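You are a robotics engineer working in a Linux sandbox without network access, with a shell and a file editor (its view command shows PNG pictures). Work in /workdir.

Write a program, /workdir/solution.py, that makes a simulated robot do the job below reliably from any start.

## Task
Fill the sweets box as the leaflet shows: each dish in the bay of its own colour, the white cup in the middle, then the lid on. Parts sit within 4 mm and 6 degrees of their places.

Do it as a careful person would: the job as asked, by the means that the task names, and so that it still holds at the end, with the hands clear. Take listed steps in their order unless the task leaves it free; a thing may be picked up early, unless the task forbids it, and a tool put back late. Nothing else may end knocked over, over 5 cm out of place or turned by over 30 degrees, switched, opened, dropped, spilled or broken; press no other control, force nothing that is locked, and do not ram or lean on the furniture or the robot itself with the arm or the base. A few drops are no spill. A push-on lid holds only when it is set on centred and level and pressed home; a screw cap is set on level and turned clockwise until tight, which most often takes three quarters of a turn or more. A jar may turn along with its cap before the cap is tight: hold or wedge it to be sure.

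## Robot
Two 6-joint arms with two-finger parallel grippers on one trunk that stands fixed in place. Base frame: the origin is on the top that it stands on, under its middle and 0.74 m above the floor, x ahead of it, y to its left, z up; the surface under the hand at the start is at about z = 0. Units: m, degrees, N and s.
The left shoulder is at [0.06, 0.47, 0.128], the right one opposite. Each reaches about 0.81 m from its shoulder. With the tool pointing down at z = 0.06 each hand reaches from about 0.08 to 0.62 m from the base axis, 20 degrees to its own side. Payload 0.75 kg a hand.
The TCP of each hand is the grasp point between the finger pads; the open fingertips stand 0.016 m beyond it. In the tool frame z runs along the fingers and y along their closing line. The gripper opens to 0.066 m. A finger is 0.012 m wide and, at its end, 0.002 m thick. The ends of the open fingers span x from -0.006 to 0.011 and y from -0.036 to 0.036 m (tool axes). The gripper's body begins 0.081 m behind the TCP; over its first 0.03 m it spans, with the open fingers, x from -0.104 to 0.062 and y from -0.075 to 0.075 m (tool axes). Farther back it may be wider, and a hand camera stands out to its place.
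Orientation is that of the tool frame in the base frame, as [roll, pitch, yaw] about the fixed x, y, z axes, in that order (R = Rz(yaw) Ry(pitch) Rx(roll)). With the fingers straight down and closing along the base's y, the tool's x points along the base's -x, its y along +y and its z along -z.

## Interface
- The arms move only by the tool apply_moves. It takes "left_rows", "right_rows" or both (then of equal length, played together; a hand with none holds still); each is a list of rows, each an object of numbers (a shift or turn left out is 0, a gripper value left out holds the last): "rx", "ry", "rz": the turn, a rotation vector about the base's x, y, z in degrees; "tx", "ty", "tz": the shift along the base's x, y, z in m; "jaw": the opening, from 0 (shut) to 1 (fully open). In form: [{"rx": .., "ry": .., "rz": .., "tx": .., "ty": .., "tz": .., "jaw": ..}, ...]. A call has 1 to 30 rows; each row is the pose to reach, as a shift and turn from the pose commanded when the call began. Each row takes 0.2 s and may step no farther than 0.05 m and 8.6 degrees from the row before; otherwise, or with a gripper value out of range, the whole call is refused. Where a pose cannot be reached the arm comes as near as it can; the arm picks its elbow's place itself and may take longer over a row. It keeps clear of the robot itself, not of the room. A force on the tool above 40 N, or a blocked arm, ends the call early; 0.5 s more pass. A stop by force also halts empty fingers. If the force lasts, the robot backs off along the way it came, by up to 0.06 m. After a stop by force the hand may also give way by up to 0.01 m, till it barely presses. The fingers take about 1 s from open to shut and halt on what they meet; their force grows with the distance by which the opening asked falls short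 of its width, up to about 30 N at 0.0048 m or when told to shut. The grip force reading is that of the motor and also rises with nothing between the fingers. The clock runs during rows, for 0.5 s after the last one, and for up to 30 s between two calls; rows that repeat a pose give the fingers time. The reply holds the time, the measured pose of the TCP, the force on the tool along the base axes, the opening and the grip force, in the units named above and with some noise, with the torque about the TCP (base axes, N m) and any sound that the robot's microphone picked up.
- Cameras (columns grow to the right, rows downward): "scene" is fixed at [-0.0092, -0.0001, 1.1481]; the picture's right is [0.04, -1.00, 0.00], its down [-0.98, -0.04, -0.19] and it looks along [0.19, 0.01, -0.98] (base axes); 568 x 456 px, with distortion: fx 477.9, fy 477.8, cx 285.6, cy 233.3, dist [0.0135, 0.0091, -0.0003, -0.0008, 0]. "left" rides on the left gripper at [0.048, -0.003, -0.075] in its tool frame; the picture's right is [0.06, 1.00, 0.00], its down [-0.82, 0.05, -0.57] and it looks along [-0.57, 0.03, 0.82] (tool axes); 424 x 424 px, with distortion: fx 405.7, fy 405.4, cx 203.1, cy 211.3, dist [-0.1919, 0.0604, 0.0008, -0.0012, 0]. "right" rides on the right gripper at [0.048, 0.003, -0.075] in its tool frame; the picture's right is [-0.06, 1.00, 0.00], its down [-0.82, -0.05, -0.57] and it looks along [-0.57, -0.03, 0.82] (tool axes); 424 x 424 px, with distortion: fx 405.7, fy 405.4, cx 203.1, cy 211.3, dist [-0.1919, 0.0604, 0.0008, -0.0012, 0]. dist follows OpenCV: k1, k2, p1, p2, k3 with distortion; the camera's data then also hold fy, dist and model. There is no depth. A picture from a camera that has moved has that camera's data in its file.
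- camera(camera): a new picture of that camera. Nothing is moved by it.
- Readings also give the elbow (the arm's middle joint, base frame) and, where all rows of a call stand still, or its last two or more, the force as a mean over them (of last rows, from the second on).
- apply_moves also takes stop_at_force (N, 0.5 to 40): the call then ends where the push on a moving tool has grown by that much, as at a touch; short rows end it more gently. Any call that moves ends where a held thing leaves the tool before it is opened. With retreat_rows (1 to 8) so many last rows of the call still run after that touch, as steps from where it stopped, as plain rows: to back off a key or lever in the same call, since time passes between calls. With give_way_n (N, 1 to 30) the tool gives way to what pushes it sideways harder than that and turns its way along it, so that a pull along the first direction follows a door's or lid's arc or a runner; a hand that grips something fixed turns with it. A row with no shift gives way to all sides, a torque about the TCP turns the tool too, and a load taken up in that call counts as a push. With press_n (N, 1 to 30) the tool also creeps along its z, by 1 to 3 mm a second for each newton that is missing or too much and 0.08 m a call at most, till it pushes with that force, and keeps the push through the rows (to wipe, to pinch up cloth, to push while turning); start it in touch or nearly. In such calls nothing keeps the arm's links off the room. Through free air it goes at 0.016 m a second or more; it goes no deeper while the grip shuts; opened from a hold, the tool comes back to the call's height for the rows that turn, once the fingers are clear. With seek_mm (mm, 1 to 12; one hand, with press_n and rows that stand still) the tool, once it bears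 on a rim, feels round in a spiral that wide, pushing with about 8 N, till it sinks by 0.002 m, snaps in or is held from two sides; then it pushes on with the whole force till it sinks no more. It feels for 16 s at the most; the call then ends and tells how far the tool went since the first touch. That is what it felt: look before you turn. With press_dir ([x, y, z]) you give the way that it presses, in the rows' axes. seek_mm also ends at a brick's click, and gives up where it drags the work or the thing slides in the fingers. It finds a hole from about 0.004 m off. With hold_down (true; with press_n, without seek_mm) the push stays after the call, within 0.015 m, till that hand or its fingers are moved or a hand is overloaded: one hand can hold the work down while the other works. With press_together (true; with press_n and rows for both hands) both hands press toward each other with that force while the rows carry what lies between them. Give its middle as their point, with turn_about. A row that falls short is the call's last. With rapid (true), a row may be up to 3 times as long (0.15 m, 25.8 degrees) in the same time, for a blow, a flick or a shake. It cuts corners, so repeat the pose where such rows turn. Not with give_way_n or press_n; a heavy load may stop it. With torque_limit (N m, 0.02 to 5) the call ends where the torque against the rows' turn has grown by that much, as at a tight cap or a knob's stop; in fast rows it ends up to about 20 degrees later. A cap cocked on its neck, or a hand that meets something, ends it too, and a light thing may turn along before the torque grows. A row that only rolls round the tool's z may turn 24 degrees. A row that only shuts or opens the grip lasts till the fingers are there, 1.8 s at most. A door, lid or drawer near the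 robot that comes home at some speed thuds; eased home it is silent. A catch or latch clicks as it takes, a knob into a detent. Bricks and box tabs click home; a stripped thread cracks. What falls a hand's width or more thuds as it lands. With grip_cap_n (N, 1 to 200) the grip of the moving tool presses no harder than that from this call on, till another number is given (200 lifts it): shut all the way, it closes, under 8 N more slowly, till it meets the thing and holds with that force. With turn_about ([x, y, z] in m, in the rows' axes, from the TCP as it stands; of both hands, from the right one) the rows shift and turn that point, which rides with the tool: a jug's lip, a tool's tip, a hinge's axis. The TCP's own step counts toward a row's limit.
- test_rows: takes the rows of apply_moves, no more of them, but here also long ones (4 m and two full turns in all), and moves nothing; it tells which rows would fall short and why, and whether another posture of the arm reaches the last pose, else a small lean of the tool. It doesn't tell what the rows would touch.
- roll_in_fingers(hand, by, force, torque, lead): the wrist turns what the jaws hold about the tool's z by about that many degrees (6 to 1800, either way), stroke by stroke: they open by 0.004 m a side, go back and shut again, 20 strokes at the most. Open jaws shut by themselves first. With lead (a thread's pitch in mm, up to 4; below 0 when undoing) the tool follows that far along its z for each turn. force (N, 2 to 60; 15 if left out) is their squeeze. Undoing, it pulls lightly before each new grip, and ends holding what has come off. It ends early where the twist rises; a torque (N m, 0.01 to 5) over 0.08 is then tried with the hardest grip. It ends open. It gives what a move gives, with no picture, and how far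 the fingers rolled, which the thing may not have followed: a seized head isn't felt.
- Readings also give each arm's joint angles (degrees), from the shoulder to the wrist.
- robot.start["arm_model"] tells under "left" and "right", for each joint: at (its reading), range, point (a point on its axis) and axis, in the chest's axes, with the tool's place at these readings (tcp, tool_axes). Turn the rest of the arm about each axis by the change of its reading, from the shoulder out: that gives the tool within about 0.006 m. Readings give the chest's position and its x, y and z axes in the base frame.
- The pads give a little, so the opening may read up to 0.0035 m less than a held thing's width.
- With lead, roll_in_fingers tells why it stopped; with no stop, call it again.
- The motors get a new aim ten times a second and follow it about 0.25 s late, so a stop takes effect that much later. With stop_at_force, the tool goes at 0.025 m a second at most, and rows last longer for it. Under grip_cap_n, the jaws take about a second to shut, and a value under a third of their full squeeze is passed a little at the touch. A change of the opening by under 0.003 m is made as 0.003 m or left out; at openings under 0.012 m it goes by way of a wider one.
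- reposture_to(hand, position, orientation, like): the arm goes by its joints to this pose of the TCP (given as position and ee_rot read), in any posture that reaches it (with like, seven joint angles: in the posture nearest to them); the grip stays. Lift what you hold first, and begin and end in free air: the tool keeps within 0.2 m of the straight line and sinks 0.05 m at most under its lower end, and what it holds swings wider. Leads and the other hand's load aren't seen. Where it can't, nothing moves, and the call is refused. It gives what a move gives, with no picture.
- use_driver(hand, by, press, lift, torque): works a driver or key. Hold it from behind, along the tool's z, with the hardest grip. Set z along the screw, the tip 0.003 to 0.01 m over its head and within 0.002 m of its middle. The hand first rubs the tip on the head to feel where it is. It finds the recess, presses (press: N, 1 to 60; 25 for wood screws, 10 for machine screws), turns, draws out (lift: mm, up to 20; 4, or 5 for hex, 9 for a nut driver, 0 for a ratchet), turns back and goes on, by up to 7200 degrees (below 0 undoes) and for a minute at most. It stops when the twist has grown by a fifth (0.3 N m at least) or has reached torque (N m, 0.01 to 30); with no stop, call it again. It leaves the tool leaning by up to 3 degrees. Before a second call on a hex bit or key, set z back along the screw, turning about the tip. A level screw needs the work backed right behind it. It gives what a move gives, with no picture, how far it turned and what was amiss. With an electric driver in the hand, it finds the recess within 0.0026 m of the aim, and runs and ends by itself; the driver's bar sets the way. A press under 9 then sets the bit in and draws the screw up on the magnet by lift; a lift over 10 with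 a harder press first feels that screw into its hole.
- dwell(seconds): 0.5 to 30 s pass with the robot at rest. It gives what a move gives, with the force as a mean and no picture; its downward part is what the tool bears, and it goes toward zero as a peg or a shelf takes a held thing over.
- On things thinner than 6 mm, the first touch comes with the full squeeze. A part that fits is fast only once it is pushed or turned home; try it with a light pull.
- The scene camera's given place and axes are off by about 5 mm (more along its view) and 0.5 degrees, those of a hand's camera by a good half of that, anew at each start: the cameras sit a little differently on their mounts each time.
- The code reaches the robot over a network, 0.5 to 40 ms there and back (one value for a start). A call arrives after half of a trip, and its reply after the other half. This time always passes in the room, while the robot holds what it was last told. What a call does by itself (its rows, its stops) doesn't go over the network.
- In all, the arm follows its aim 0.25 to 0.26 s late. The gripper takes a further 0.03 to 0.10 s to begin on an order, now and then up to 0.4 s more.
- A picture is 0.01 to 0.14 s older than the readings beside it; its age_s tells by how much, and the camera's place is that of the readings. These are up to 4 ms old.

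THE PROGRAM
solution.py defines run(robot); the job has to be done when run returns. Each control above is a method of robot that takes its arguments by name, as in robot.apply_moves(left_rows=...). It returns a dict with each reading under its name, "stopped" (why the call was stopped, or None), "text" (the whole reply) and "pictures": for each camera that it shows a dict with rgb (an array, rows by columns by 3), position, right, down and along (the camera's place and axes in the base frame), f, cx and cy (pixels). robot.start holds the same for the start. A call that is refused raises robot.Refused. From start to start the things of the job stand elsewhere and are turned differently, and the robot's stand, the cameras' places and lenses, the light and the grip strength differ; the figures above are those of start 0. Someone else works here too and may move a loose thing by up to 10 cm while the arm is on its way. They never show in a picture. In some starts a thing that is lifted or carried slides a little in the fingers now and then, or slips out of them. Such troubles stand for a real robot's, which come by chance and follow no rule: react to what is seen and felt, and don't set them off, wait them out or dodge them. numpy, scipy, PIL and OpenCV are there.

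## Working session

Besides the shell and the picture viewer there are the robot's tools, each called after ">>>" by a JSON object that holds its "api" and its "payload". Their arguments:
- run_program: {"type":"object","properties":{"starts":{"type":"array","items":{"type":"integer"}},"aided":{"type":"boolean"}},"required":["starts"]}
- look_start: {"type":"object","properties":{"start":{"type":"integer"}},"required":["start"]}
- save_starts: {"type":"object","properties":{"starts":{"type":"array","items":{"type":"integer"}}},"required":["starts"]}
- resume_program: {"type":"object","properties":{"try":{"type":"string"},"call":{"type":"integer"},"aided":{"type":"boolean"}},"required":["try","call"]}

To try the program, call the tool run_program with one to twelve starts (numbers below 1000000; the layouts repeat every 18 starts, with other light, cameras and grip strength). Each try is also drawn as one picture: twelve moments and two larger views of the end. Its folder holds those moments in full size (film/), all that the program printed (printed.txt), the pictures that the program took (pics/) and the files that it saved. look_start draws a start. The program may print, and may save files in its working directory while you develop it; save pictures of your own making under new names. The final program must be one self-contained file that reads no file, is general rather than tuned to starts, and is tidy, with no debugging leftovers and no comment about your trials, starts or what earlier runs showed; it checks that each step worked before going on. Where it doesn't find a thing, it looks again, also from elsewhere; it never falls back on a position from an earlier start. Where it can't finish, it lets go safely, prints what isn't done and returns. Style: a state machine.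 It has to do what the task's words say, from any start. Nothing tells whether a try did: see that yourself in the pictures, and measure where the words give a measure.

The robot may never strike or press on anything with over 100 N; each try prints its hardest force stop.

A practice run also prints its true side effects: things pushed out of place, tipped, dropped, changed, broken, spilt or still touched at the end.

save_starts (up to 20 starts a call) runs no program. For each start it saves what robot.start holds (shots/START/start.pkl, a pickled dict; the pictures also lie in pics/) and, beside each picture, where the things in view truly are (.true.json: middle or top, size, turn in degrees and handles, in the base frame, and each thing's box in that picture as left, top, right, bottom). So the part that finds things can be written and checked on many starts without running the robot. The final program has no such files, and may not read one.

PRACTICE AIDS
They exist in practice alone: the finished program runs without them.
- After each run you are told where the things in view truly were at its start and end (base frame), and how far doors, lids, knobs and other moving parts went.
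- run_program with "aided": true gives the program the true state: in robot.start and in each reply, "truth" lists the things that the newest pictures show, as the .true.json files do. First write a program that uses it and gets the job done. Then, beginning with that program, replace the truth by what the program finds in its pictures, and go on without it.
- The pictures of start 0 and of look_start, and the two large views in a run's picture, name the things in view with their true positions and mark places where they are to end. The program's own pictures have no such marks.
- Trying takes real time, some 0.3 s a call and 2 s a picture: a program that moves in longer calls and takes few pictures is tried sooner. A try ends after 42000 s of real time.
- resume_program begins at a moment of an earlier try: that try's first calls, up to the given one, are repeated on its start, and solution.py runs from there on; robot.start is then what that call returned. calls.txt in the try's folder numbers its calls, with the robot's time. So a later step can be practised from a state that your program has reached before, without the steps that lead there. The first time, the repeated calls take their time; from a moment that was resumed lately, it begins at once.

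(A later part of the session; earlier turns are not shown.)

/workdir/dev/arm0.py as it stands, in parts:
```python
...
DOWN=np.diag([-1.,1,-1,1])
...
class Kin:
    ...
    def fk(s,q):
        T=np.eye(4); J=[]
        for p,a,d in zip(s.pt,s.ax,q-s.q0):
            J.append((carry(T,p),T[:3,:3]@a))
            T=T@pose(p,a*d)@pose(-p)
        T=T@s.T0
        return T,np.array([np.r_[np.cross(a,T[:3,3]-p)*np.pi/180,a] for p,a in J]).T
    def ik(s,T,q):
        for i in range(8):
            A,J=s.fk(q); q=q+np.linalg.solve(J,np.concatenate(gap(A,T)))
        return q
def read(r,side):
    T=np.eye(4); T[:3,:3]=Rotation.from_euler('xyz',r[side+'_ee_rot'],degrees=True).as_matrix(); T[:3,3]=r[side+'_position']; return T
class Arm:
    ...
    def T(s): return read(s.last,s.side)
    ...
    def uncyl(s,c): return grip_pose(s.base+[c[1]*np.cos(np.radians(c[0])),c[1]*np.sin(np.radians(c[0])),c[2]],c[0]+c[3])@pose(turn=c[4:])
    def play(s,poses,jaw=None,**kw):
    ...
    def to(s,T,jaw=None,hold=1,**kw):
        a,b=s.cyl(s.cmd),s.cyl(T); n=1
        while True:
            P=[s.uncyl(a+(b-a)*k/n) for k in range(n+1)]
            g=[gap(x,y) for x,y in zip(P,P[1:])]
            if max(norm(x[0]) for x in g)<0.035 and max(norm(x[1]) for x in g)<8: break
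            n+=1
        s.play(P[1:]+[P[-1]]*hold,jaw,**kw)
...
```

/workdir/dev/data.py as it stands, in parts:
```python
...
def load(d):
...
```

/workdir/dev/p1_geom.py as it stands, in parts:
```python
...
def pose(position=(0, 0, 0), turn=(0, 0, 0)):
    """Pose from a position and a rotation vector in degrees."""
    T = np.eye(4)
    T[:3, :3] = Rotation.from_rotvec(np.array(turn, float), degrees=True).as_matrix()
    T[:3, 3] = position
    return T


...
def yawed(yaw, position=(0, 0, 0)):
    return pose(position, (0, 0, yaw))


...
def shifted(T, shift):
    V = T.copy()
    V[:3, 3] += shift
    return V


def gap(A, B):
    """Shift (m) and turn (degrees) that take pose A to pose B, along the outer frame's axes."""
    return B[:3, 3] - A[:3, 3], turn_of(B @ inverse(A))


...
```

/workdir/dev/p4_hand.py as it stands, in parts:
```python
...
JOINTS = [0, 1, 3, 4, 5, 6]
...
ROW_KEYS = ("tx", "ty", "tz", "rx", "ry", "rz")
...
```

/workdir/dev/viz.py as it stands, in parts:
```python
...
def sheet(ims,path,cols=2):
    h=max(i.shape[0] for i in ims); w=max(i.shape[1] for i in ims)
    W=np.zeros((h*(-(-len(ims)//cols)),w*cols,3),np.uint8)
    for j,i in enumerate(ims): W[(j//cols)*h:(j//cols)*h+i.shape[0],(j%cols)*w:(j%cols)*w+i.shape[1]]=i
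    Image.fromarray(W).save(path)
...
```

```bash
cd /workdir/dev; cat > t15.py <<'E'
import sys,pickle
from p6_job import *
from arm0 import Kin,read
run=sys.argv[1]; st=int(run.split('start')[1])
L=pickle.load(open('/workdir/runs/'+run+'/log.pkl','rb')); S=pickle.load(open(f'/workdir/shots/{st}/start.pkl','rb'))
R=[tuple(map(int,x.split('-'))) for x in sys.argv[2:]]
np.set_printoptions(precision=2,suppress=True,linewidth=200,floatmode='fixed',sign=' ')
K={s:Kin(S,s) for s in ('left','right')}; C={s:shifted(DOWN,S[s+'_position']) for s in K}; last={s:(0,0) for s in K}
for i,e in enumerate(L):
    if e[0]=='move':
        s=e[1]; row=e[2]; p=C[s][:3,3]+[row[k] for k in ROW_KEYS[:3]]
        C[s]=pose(turn=[row[k] for k in ROW_KEYS[3:]])@C[s]; C[s][:3,3]=p
        q=np.array(e[4][s+'_joint angles'])[JOINTS]; qc=K[s].ik(C[s],q); qr=K[s].ik(read(e[4],s),q)
        if any(a<=i<=b for a,b in R): print(i,s[0],'n%2d'%e[3],'dcmd',(qc-last[s][0])[[0,1,2,4]],'dq',(qr-last[s][1])[[0,1,2,4]],'lag',(qc-qr)[[0,1,2,4]],'q',q[1:3],'F',np.round(e[4][s+'_wrist_force']).astype(int))
        last[s]=qc,qr
E
python t15.py 006_start0 95-202 258-360 515-535
```

```text
95 l n 3 dcmd [-1.26  3.61  3.73 -6.51] dq [-1.14  3.16  3.61 -6.25] lag [-0.27  0.80  0.91 -1.86] q [-40.70 150.10] F [-1  0  6]
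101 l n 6 dcmd [  1.85   9.53   4.37 -14.00] dq [  0.86   9.35   4.58 -14.08] lag [ 0.72  0.99  0.70 -1.78] q [-31.40 154.70] F [ 1  0  5]
107 l n 4 dcmd [ 1.27  4.34  2.68 -6.94] dq [ 1.56  4.00  2.78 -6.84] lag [ 0.44  1.32  0.60 -1.88] q [-27.40 157.50] F [ 1  0  5]
114 l n 2 dcmd [-0.00 -0.00  0.00 -0.00] dq [ 0.38  0.16  0.04 -0.06] lag [ 0.06  1.17  0.56 -1.82] q [-27.20 157.50] F [ 2 -6  2]
116 l n 6 dcmd [-0.02 -7.42 -5.01 10.90] dq [-0.30 -6.46 -4.15 10.06] lag [ 0.33  0.21 -0.30 -0.98] q [-33.60 153.40] F [ 1 -2 -8]
122 l n 4 dcmd [-0.02 -4.37 -5.34  9.59] dq [ 0.22 -4.08 -5.44  9.46] lag [ 0.09 -0.08 -0.19 -0.85] q [-37.70 148.00] F [ 2 -1 -8]
124 l n23 dcmd [ -21.27   84.39 -106.42   25.44] dq [ -20.91   84.81 -106.76   25.55] lag [-0.26 -0.51  0.15 -0.96] q [ 47.20  41.10] F [-14  19  -5]
126 l n 2 dcmd [-0.12 -2.02  4.26 -3.59] dq [-0.29 -0.14  3.34 -3.29] lag [-0.10 -2.39  1.07 -1.27] q [ 47.00  44.60] F [ 15 -22   0]
134 l n 6 dcmd [ 0.96 -0.29  6.33 -6.94] dq [ 0.47 -0.29  6.66 -6.87] lag [ 0.39 -2.39  0.74 -1.33] q [ 46.60  51.30] F [ 16 -22  -2]
142 l n 2 dcmd [ 0.46 -0.93  1.03 -1.20] dq [ 0.58 -1.34  1.66 -1.63] lag [ 0.28 -1.98  0.11 -0.90] q [ 45.30  52.90] F [ 16 -21  -2]
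150 l n 2 dcmd [-0.57  1.21 -0.86  0.47] dq [-0.13  0.04 -0.04  0.15] lag [-0.16 -0.81 -0.72 -0.59] q [ 45.30  53.00] F [-3  4 -4]
158 l n 2 dcmd [-0.07  0.26 -0.87 -0.44] dq [-0.18  0.03 -1.37 -0.25] lag [-0.05 -0.58 -0.21 -0.78] q [ 45.30  51.60] F [ 3 -4  0]
166 l n 3 dcmd [-0.00  0.20  1.87  0.39] dq [ 0.01 -0.10  1.83  0.18] lag [-0.07 -0.28 -0.18 -0.57] q [ 45.30  53.30] F [ 2 -5  2]
174 l n 3 dcmd [ 0.44  0.73  0.43 -1.81] dq [-0.01  0.73  0.03 -1.29] lag [ 0.39 -0.28  0.21 -1.09] q [ 46.00  53.30] F [ 0  0  3]
182 l n 2 dcmd [ 0.32 -1.01  0.26 -0.03] dq [ 0.38  0.04  0.25 -0.23] lag [ 0.32 -1.33  0.22 -0.88] q [ 46.00  53.70] F [ 2 -2 -3]
190 l n 3 dcmd [-0.43  1.53  0.54 -0.69] dq [-0.13  0.81  0.25 -0.32] lag [ 0.03 -0.62  0.51 -1.25] q [ 46.80  54.00] F [-11  16  -1]
199 l n 2 dcmd [-0.00  0.14  0.23 -0.36] dq [-0.02 -0.05  0.16 -0.32] lag [ 0.05 -0.44  0.59 -1.28] q [ 46.80  54.00] F [ 3 -4  5]
202 l n 2 dcmd [ 0.00 -0.00  0.00 -0.00] dq [ 0.02  0.01  0.15 -0.18] lag [ 0.02 -0.44  0.44 -1.10] q [ 46.80  54.20] F [ 4 -5  3]
259 l n 3 dcmd [-0.83  0.33  3.19 -2.71] dq [-0.70  0.32  2.38 -2.40] lag [-0.20 -0.16  0.28 -0.44] q [ 41.50  52.60] F [ 0 -1  4]
267 l n 7 dcmd [-1.09  0.87  4.79 -5.49] dq [-1.20  0.67  4.88 -5.09] lag [-0.09  0.04  0.18 -0.84] q [ 42.20  57.40] F [ 1 -2  4]
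275 l n 2 dcmd [-0.24  0.79 -1.93  1.00] dq [-0.13  0.76 -0.83  0.56] lag [-0.19  0.06 -0.92 -0.41] q [ 42.90  56.60] F [-10  16  -2]
283 l n 2 dcmd [-0.16  0.40 -1.13  0.78] dq [-0.27  0.63 -1.76  1.01] lag [-0.08 -0.17 -0.29 -0.64] q [ 43.50  55.00] F [-11  16  -2]
291 l n 2 dcmd [ 0.40 -1.44  1.60 -0.92] dq [ 0.04  0.02  0.33 -0.35] lag [ 0.28 -1.63  0.98 -1.21] q [ 43.50  55.30] F [  7 -12  -1]
299 l n 2 dcmd [ 0.24 -0.74  1.23 -0.85] dq [ 0.20 -0.19  1.54 -0.95] lag [ 0.31 -2.18  0.67 -1.10] q [ 43.40  56.80] F [ 14 -21  -3]
307 l n 2 dcmd [ 0.06 -0.72  1.98 -2.62] dq [ 0.16 -0.88  2.27 -2.89] lag [ 0.21 -2.02  0.38 -0.83] q [ 42.60  59.00] F [ 14 -20  -2]
315 l n 3 dcmd [-0.01  1.90 -0.58 -0.51] dq [ 0.03  0.04  0.17 -0.72] lag [ 0.17 -0.16 -0.37 -0.61] q [ 42.50  59.20] F [-1  2  3]
323 l n 3 dcmd [-0.61  3.11 -3.18  2.73] dq [-0.20  1.37 -2.58  2.52] lag [-0.25  1.58 -0.96 -0.40] q [ 44.00  56.40] F [-11  17  11]
331 l n 3 dcmd [-0.25  1.51 -1.36  1.19] dq [-0.26  0.88 -1.40  1.22] lag [-0.24  2.21 -0.93 -0.43] q [ 44.90  55.10] F [-11  17  16]
339 l n 3 dcmd [-0.45  1.68 -1.82  1.50] dq [-0.29  1.82 -1.99  1.62] lag [-0.40  2.07 -0.76 -0.54] q [ 46.70  53.20] F [-8 10 17]
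347 l n 2 dcmd [ 1.16  3.23 -6.09  5.56] dq [ 0.61  3.61 -6.67  5.79] lag [ 0.15  1.70 -0.18 -0.77] q [ 50.30  46.50] F [-11  18  15]
356 l n 2 dcmd [-0.01  0.21  0.72 -0.55] dq [ 0.02  0.07 -0.07  0.04] lag [ 0.12  1.84  0.61 -1.36] q [ 50.40  46.40] F [-9 14 20]
359 l n 2 dcmd [ 0.00 -0.00  0.00 -0.00] dq [ 0.52  0.80 -0.73 -0.00] lag [-0.40  1.04  1.34 -1.35] q [ 51.10  45.80] F [-8 11 16]
360 l n 6 dcmd [-0.01 -2.04 -3.79  4.88] dq [-0.23  0.40 -2.22  3.91] lag [-0.19 -1.40 -0.23 -0.39] q [ 51.50  43.70] F [ 6 -9 -2]
515 l n 3 dcmd [ 0.13 -3.23  7.06 -5.32] dq [ 0.31 -1.63  7.15 -5.42] lag [-0.00 -2.51  0.91 -1.11] q [ 48.40  42.30] F [  4 -29   0]
521 l n 7 dcmd [-0.48 -0.37  7.07 -7.76] dq [-0.32 -0.33  6.75 -7.54] lag [-0.16 -2.55  1.23 -1.33] q [ 48.00  49.10] F [  2 -26  -2]
528 l n 2 dcmd [-0.01  1.06  0.36 -0.38] dq [-0.01 -0.19  1.92 -1.52] lag [-0.15 -1.31 -0.33 -0.20] q [ 48.00  50.70] F [  1 -20  -2]
531 l n 2 dcmd [-0.01  0.13  0.23 -0.33] dq [ 0.03  0.03  0.11 -0.15] lag [-0.20 -1.20 -0.21 -0.38] q [ 48.00  51.00] F [  1 -17  -1]
534 l n 2 dcmd [ 0.00  0.00  0.00  0.00] dq [ 0.00 -0.00 -0.01  0.02] lag [-0.20 -1.20 -0.20 -0.39] q [ 48.00  51.00] F [  1 -14  -1]
535 l n 5 dcmd [-0.02 -1.33 -5.73  5.77] dq [-0.02 -0.17 -6.13  6.30] lag [-0.19 -2.36  0.19 -0.93] q [ 47.70  44.90] F [ 0 -3 -6]
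```

```bash
cd /workdir; cat > solution.py <<'E'
import sys; sys.path.insert(0,'/workdir/dev')
from arm0 import *
def run(robot):
    log=[]; out=[]
    a=Arm(robot,'right',log); a.to(a.uncyl(np.r_[-15,0.25,0.25,0,0,0,0]))
    a=Arm(robot,'left',log); a.cmd=shifted(DOWN,a.T[:3,3]); K=Kin(robot.start,'left')
    J=[0,1,3,4,5,6]
    q=lambda:K.ik(a.T,np.array(a.last['left_joint angles'])[J])
    a.to(a.uncyl(np.r_[-60,0.53,0.2,0,0,0,0])); a.to(a.uncyl(np.r_[-60,0.53,0.13,0,0,0,0]))
    qc=K.ik(a.cmd,q())
    def go(tag,d,n=1):
        nonlocal qc
        a.play([K.fk(qc+np.array(d)*(k+1)/n)[0] for k in range(n)]); qc=qc+d
        out.append((tag,qc.copy(),q(),a.last['left_wrist_force']))
    for j,st in ((1,0.2),(2,0.12),(0,0.05),(4,0.1)):
        for s,n in ((-1,16),(1,28),(-1,28),(1,16)):
            for k in range(n): go('j%d'%j,np.eye(6)[j]*s*st)
    for k in range(4):
        a.last=robot.dwell(seconds=3); out.append(('dwell',qc.copy(),q(),a.last['left_wrist_force']))
    pickle.dump(out,open('out.pkl','wb'))
E
```

```text
(no output)
```

>>> {"api": "run_program", "payload": {"starts": [0,1], "aided": true}}

```text
start 0: the program ran to its end; ended at 272 s after 359 calls; force stops 0; side effects: none; picture: runs/007_start0/film.png
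truly, at the start (base frame, m): lacquer sweets box middle [0.323, -0.035, 0.01], turned -88.0 degrees; candied coconut dish middle [0.125, 0.288, 0.015], turned -54.0 degrees; candied ginger dish middle [0.121, 0.142, 0.015], turned -93.0 degrees; candied kumquat dish middle [0.405, 0.188, 0.025], turned 90.0 degrees; candied lotus seed dish middle [0.284, 0.409, 0.02], turned -20.0 degrees; candied tamarind dish middle [0.427, 0.322, 0.025], turned 68.0 degrees; candied winter melon dish middle [0.266, 0.219, 0.025], turned -158.0 degrees; melon seed cup middle [0.408, -0.207, 0.032], turned 98.0 degrees; sweets box lid middle [0.31, -0.415, 0.05], turned -176.0 degrees; sweet dish board middle [0.325, 0.25, 0.005], turned -90.0 degrees; sweets box leaflet middle [0.615, 0.011, 0.133], turned -91.0 degrees; sweets lid board middle [0.302, -0.325, 0.005], turned -82.0 degrees
truly, at the end (base frame, m): lacquer sweets box middle [0.323, -0.035, 0.01], turned -88.0 degrees; candied coconut dish middle [0.125, 0.288, 0.015], turned -54.0 degrees; candied ginger dish middle [0.121, 0.142, 0.015], turned -93.0 degrees; candied kumquat dish middle [0.405, 0.188, 0.025], turned 90.0 degrees; candied lotus seed dish middle [0.284, 0.409, 0.02], turned -20.0 degrees; candied tamarind dish middle [0.427, 0.322, 0.025], turned 68.0 degrees; candied winter melon dish middle [0.266, 0.219, 0.025], turned -158.0 degrees; melon seed cup middle [0.408, -0.207, 0.032], turned 98.0 degrees; sweets box lid middle [0.31, -0.415, 0.05], turned -176.0 degrees; sweet dish board middle [0.325, 0.25, 0.005], turned -90.0 degrees; sweets box leaflet middle [0.615, 0.011, 0.133], turned -91.0 degrees; sweets lid board middle [0.302, -0.325, 0.005], turned -82.0 degrees

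start 1: the program ran to its end; ended at 282 s after 359 calls; force stops 0; side effects: none; picture: runs/007_start1/film.png
truly, at the start (base frame, m): lacquer sweets box middle [0.308, -0.067, 0.01], turned -89.0 degrees; candied coconut dish middle [0.275, 0.104, 0.025], turned 18.0 degrees; candied ginger dish middle [0.209, 0.286, 0.021], turned -50.0 degrees; candied kumquat dish middle [0.499, 0.204, 0.025], turned -9.0 degrees; candied lotus seed dish middle [0.359, 0.364, 0.019], turned -158.0 degrees; candied tamarind dish middle [0.35, 0.24, 0.025], turned -40.0 degrees; candied winter melon dish middle [0.174, 0.13, 0.015], turned 75.0 degrees; melon seed cup middle [0.5, -0.083, 0.022], turned 179.0 degrees; sweets box lid middle [0.418, -0.434, 0.049], turned -176.0 degrees; sweet dish board middle [0.375, 0.2, 0.005], turned -90.0 degrees; sweets box leaflet middle [0.645, -0.096, 0.133], turned -91.0 degrees; sweets lid board middle [0.337, -0.338, 0.005], turned -87.0 degrees
truly, at the end (base frame, m): lacquer sweets box middle [0.308, -0.067, 0.01], turned -89.0 degrees; candied coconut dish middle [0.275, 0.104, 0.025], turned 18.0 degrees; candied ginger dish middle [0.209, 0.286, 0.021], turned -50.0 degrees; candied kumquat dish middle [0.499, 0.204, 0.025], turned -9.0 degrees; candied lotus seed dish middle [0.359, 0.364, 0.019], turned -158.0 degrees; candied tamarind dish middle [0.35, 0.24, 0.025], turned -40.0 degrees; candied winter melon dish middle [0.174, 0.13, 0.015], turned 75.0 degrees; melon seed cup middle [0.5, -0.083, 0.022], turned 179.0 degrees; sweets box lid middle [0.418, -0.434, 0.049], turned -176.0 degrees; sweet dish board middle [0.375, 0.2, 0.005], turned -90.0 degrees; sweets lid board middle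 [0.337, -0.338, 0.005], turned -87.0 degrees; sweets box leaflet middle [0.645, -0.096, 0.133], turned -91.0 degrees
```

```bash
cd /workdir/dev; cat > plot.py <<'E'
import numpy as np,cv2
def plot(series,title='',size=(420,330)):
    im=np.full((size[1],size[0],3),255,np.uint8)
    X=np.concatenate([s[0] for s in series]); Y=np.concatenate([s[1] for s in series])
    x0,x1,y0,y1=X.min(),X.max(),Y.min(),Y.max()
    f=lambda x,y:(int(35+(x-x0)/(x1-x0+1e-9)*(size[0]-45)),int(size[1]-22-(y-y0)/(y1-y0+1e-9)*(size[1]-45)))
    for (xs,ys),c in zip(series,[(200,0,0),(0,140,0),(0,0,220),(200,120,0),(150,0,150)]):
        P=[f(x,y) for x,y in zip(xs,ys)]
        cv2.polylines(im,[np.array(P)],False,c,1,cv2.LINE_AA)
        for p in P: cv2.circle(im,p,2,c,-1)
    for t,p in ((title,(40,13)),(f'{x0:.2f}',(30,size[1]-5)),(f'{x1:.2f}',(size[0]-45,size[1]-5)),(f'{y0:.2f}',(0,size[1]-22)),(f'{y1:.2f}',(0,28))): cv2.putText(im,t,p,0,0.4,(0,0,0),1,cv2.LINE_AA)
    return im
E
cat > t16.py <<'E'
import pickle
from viz import *
from plot import plot
ims=[]
for st in (0,1):
    O=pickle.load(open(f'../runs/007_start{st}/out.pkl','rb'))
    for j in (1,2,0,4):
        o=[e for e in O if e[0]=='j%d'%j]; c=np.array([e[1] for e in o]); q=np.array([e[2] for e in o])
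        ims.append(plot([(c[:,j]-c[0,j],q[:,k]-(c[0,k] if k==j else q[0,k])) for k in [j]+[k for k in (1,2,4) if k!=j]],f'start {st} joint {j}'))
    print(np.array([e[2] for e in O[-5:]]).round(2)[:,[0,1,2,4]].T)
sheet(ims,'/tmp/a.png',4)
E
python t16.py
```

```text
[[59.99 59.99 60.   60.   59.98]
 [38.24 38.27 38.23 38.19 38.19]
 [52.84 52.74 52.77 52.82 52.76]
 [90.07 90.23 90.24 90.23 90.29]]
[[59.98 60.01 60.01 60.02 60.01]
 [38.44 38.48 38.41 38.38 38.33]
 [51.73 51.7  51.83 51.9  51.99]
 [90.77 90.86 90.79 90.76 90.72]]
```

View /tmp/a.png

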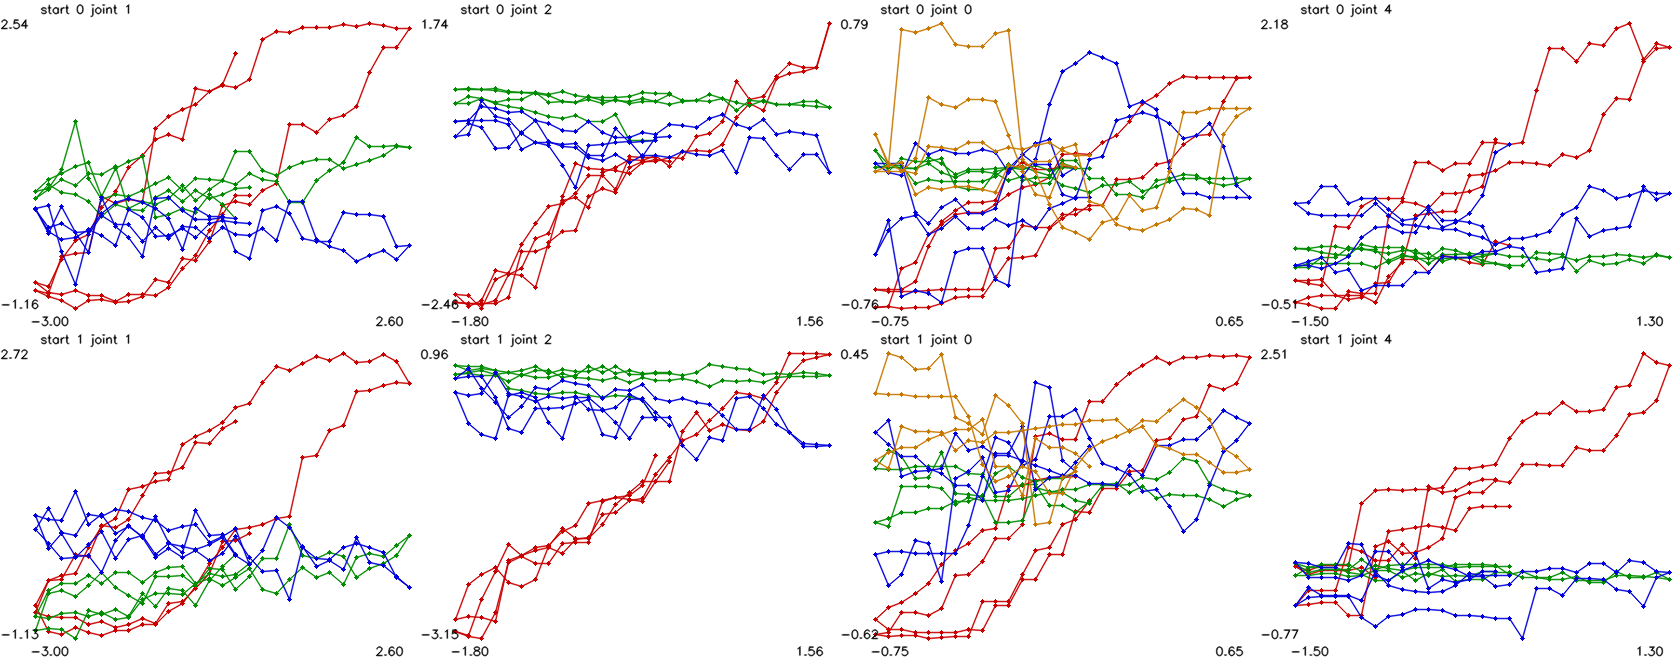

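```bash
cd /workdir/dev; cat > t17.py <<'E'
import pickle
from arm0 import *
np.set_printoptions(precision=2,suppress=True,linewidth=200,floatmode='fixed',sign=' ')
O=pickle.load(open(f'../runs/007_start0/out.pkl','rb')); K=Kin(pickle.load(open('../shots/0/start.pkl','rb')),'left')
o=[e for e in O if e[0]=='j0']
for e in o[8:50]:
    s,t=gap(K.fk(e[1])[0],K.fk(e[2])[0]); R=yawed(60)[:3,:3]
    print((e[2]-e[1]),(R@s*1000).round(1),(R@t).round(1),(R@e[3]).round(0))
E
python t17.py; head -30 ../runs/007_start0/calls.txt | cut -c1-250 | tail -8
```

```text
[ 0.21  0.82 -0.71  0.09  1.29 -0.24] [-2.00 -2.30 -3.80] [-0.10  1.40 -0.40] [-7.00 -0.00 -3.00]
[ 0.22  0.79 -0.64  0.09  1.25 -0.28] [-2.10 -2.30 -3.90] [-0.10  1.40 -0.50] [-10.00  -0.00  -2.00]
[ 0.21  0.81 -0.68  0.09  1.27 -0.24] [-2.00 -2.30 -3.90] [-0.10  1.40 -0.40] [-10.00  -1.00  -3.00]
[ 0.12  0.86 -0.77  0.09  1.31 -0.38] [-1.90 -1.50 -3.90] [-0.10  1.40 -0.50] [ 4.00  1.00  1.00]
[-0.02  0.83 -0.70  0.19  0.97 -0.47] [-0.90 -0.50 -4.00] [-0.20  1.10 -0.40] [ 9.00 -0.00  3.00]
[-0.01  0.84 -0.44  0.19  0.91 -0.41] [-1.60 -0.60 -5.40] [-0.20  1.30 -0.40] [ 12.00   0.00   3.00]
[ 0.04  0.84 -0.44  0.19  0.91 -0.41] [-1.60 -1.00 -5.40] [-0.20  1.30 -0.40] [ 5.00 -2.00 -0.00]
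[ 0.09  0.84 -0.44  0.19  0.91 -0.41] [-1.60 -1.50 -5.40] [-0.20  1.30 -0.50] [-7.00 -1.00 -4.00]
[ 0.03  0.85 -0.48  0.19  0.94 -0.32] [-1.60 -0.90 -5.30] [-0.20  1.30 -0.30] [-8.00 -1.00 -4.00]
[-0.02  0.85 -0.50  0.19  0.95 -0.32] [-1.60 -0.50 -5.20] [-0.20  1.30 -0.30] [-3.00 -1.00 -2.00]
[-0.07  0.75 -0.33  0.19  0.78 -0.32] [-1.60 -0.00 -5.20] [-0.20  1.20 -0.20] [-3.00 -0.00 -2.00]
[-0.12  0.77 -0.39  0.19  0.82 -0.32] [-1.50  0.40 -5.10] [-0.20  1.20 -0.20] [-2.00  0.00 -1.00]
[-0.16  0.76 -0.36  0.19  0.80 -0.31] [-1.50  0.80 -5.10] [-0.20  1.20 -0.10] [-2.00  0.00 -1.00]
[-0.21  0.76 -0.38  0.19  0.82 -0.31] [-1.50  1.20 -5.00] [-0.20  1.20 -0.10] [-5.00 -1.00 -1.00]
[-0.26  0.76 -0.38  0.20  0.82 -0.21] [-1.60  1.70 -5.00] [-0.20  1.20  0.10] [ 2.00  0.00  1.00]
[-0.31  0.76 -0.36  0.20  0.80 -0.21] [-1.60  2.20 -5.10] [-0.20  1.20  0.10] [ 9.00  0.00  4.00]
[-0.14  0.79 -0.38 -0.10  0.79 -0.19] [-1.40  1.60 -5.30] [ 0.10  1.20 -0.10] [ 7.00  0.00  2.00]
[-0.19  0.85 -0.49 -0.10  0.93 -0.19] [-1.60  2.10 -5.30] [ 0.10  1.30 -0.00] [-6.00  1.00 -2.00]
[-0.12  0.77 -0.39 -0.10  0.92 -0.17] [-1.90  1.40 -5.00] [ 0.10  1.30 -0.10] [-10.00   0.00  -4.00]
[-0.17  0.79 -0.45 -0.00  0.96 -0.17] [-1.80  1.60 -4.90] [-0.00  1.30 -0.00] [-3.00 -0.00 -0.00]
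[-0.22  0.79 -0.45 -0.00  0.96 -0.17] [-1.80  2.10 -4.90] [-0.00  1.30  0.00] [ 5.00  0.00  2.00]
[-0.20  0.88 -0.61 -0.00  1.03 -0.10] [-1.50  1.90 -4.90] [-0.00  1.30  0.10] [-12.00   0.00  -3.00]
[-0.25  0.88 -0.63 -0.00  1.05 -0.10] [-1.50  2.40 -4.80] [-0.00  1.30  0.10] [ 1.00  1.00  1.00]
[-0.26  0.78 -0.42  0.09  0.74 -0.26] [-1.10  2.00 -5.00] [-0.10  1.10  0.00] [ 12.00   1.00   3.00]
[-0.31  0.78 -0.40  0.09  0.72 -0.26] [-1.10  2.50 -5.10] [-0.10  1.10  0.10] [ 11.00   1.00   4.00]
[-0.21  0.69 -0.20  0.10  0.61 -0.21] [-1.40  1.60 -5.30] [-0.10  1.10  0.00] [ 4.00  1.00  2.00]
[-0.26  0.69 -0.19  0.10  0.59 -0.21] [-1.40  2.10 -5.40] [-0.10  1.10  0.10] [ 12.00   1.00   4.00]
[-0.30  0.68 -0.16  0.10  0.58 -0.20] [-1.50  2.50 -5.40] [-0.10  1.10  0.10] [ 10.00   1.00   3.00]
[-0.28  0.77 -0.18  0.10  0.62 -0.23] [-1.50  2.30 -6.10] [-0.10  1.20  0.10] [-2.00 -0.00 -2.00]
[-0.32  0.78 -0.22  0.10  0.64 -0.22] [-1.50  2.60 -6.00] [-0.10  1.20  0.10] [-2.00 -1.00 -2.00]
[-0.27  0.80 -0.30  0.10  0.70 -0.22] [-1.40  2.20 -5.80] [-0.10  1.20  0.10] [-2.00  1.00 -2.00]
[-0.28  0.79 -0.29  0.10  0.70 -0.17] [-1.40  2.20 -5.80] [-0.10  1.20  0.10] [ 11.00   0.00   2.00]
[-0.32  0.75 -0.22  0.10  0.67 -0.17] [-1.50  2.60 -5.80] [-0.10  1.20  0.20] [ 12.00   0.00   2.00]
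[-0.19  0.74 -0.35  0.10  1.10 -0.09] [-2.60  1.40 -5.00] [-0.10  1.50  0.10] [-14.00   0.00  -4.00]
[-0.11  0.75 -0.56  0.10  1.21 -0.16] [-2.20  0.70 -4.00] [-0.10  1.40 -0.00] [-14.00   0.00  -4.00]
[-0.16  0.78 -0.62  0.10  1.24 -0.16] [-2.20  1.20 -3.90] [-0.10  1.40  0.00] [-6.00 -0.00 -1.00]
[-0.11  0.78 -0.62  0.10  1.24 -0.16] [-2.20  0.70 -3.90] [-0.10  1.40 -0.00] [-3.00 -1.00  0.00]
[-0.06  0.78 -0.62  0.10  1.24 -0.16] [-2.20  0.20 -3.90] [-0.10  1.40 -0.10] [-9.00  0.00 -3.00]
[-0.01  0.78 -0.62  0.09  1.24 -0.26] [-2.20 -0.20 -3.90] [-0.10  1.40 -0.20] [ 4.00 -0.00  0.00]
[ 0.04  0.78 -0.60  0.09  1.22 -0.26] [-2.20 -0.70 -4.00] [-0.10  1.40 -0.30] [ 4.00 -0.00  2.00]
[ 0.09  0.78 -0.60  0.09  1.23 -0.36] [-2.20 -1.20 -4.00] [-0.10  1.40 -0.40] [-4.00 -1.00  0.00]
[ 0.11  0.76 -0.47  0.09  0.90 -0.29] [-1.50 -1.30 -4.60] [-0.10  1.20 -0.40] [12.00 -0.00  5.00]
23 22.7 s apply_moves
24 23.4 s apply_moves
25 24.1 s apply_moves
26 24.8 s apply_moves
27 25.5 s apply_moves
28 26.2 s apply_moves
29 26.9 s apply_moves
30 27.6 s apply_moves
```

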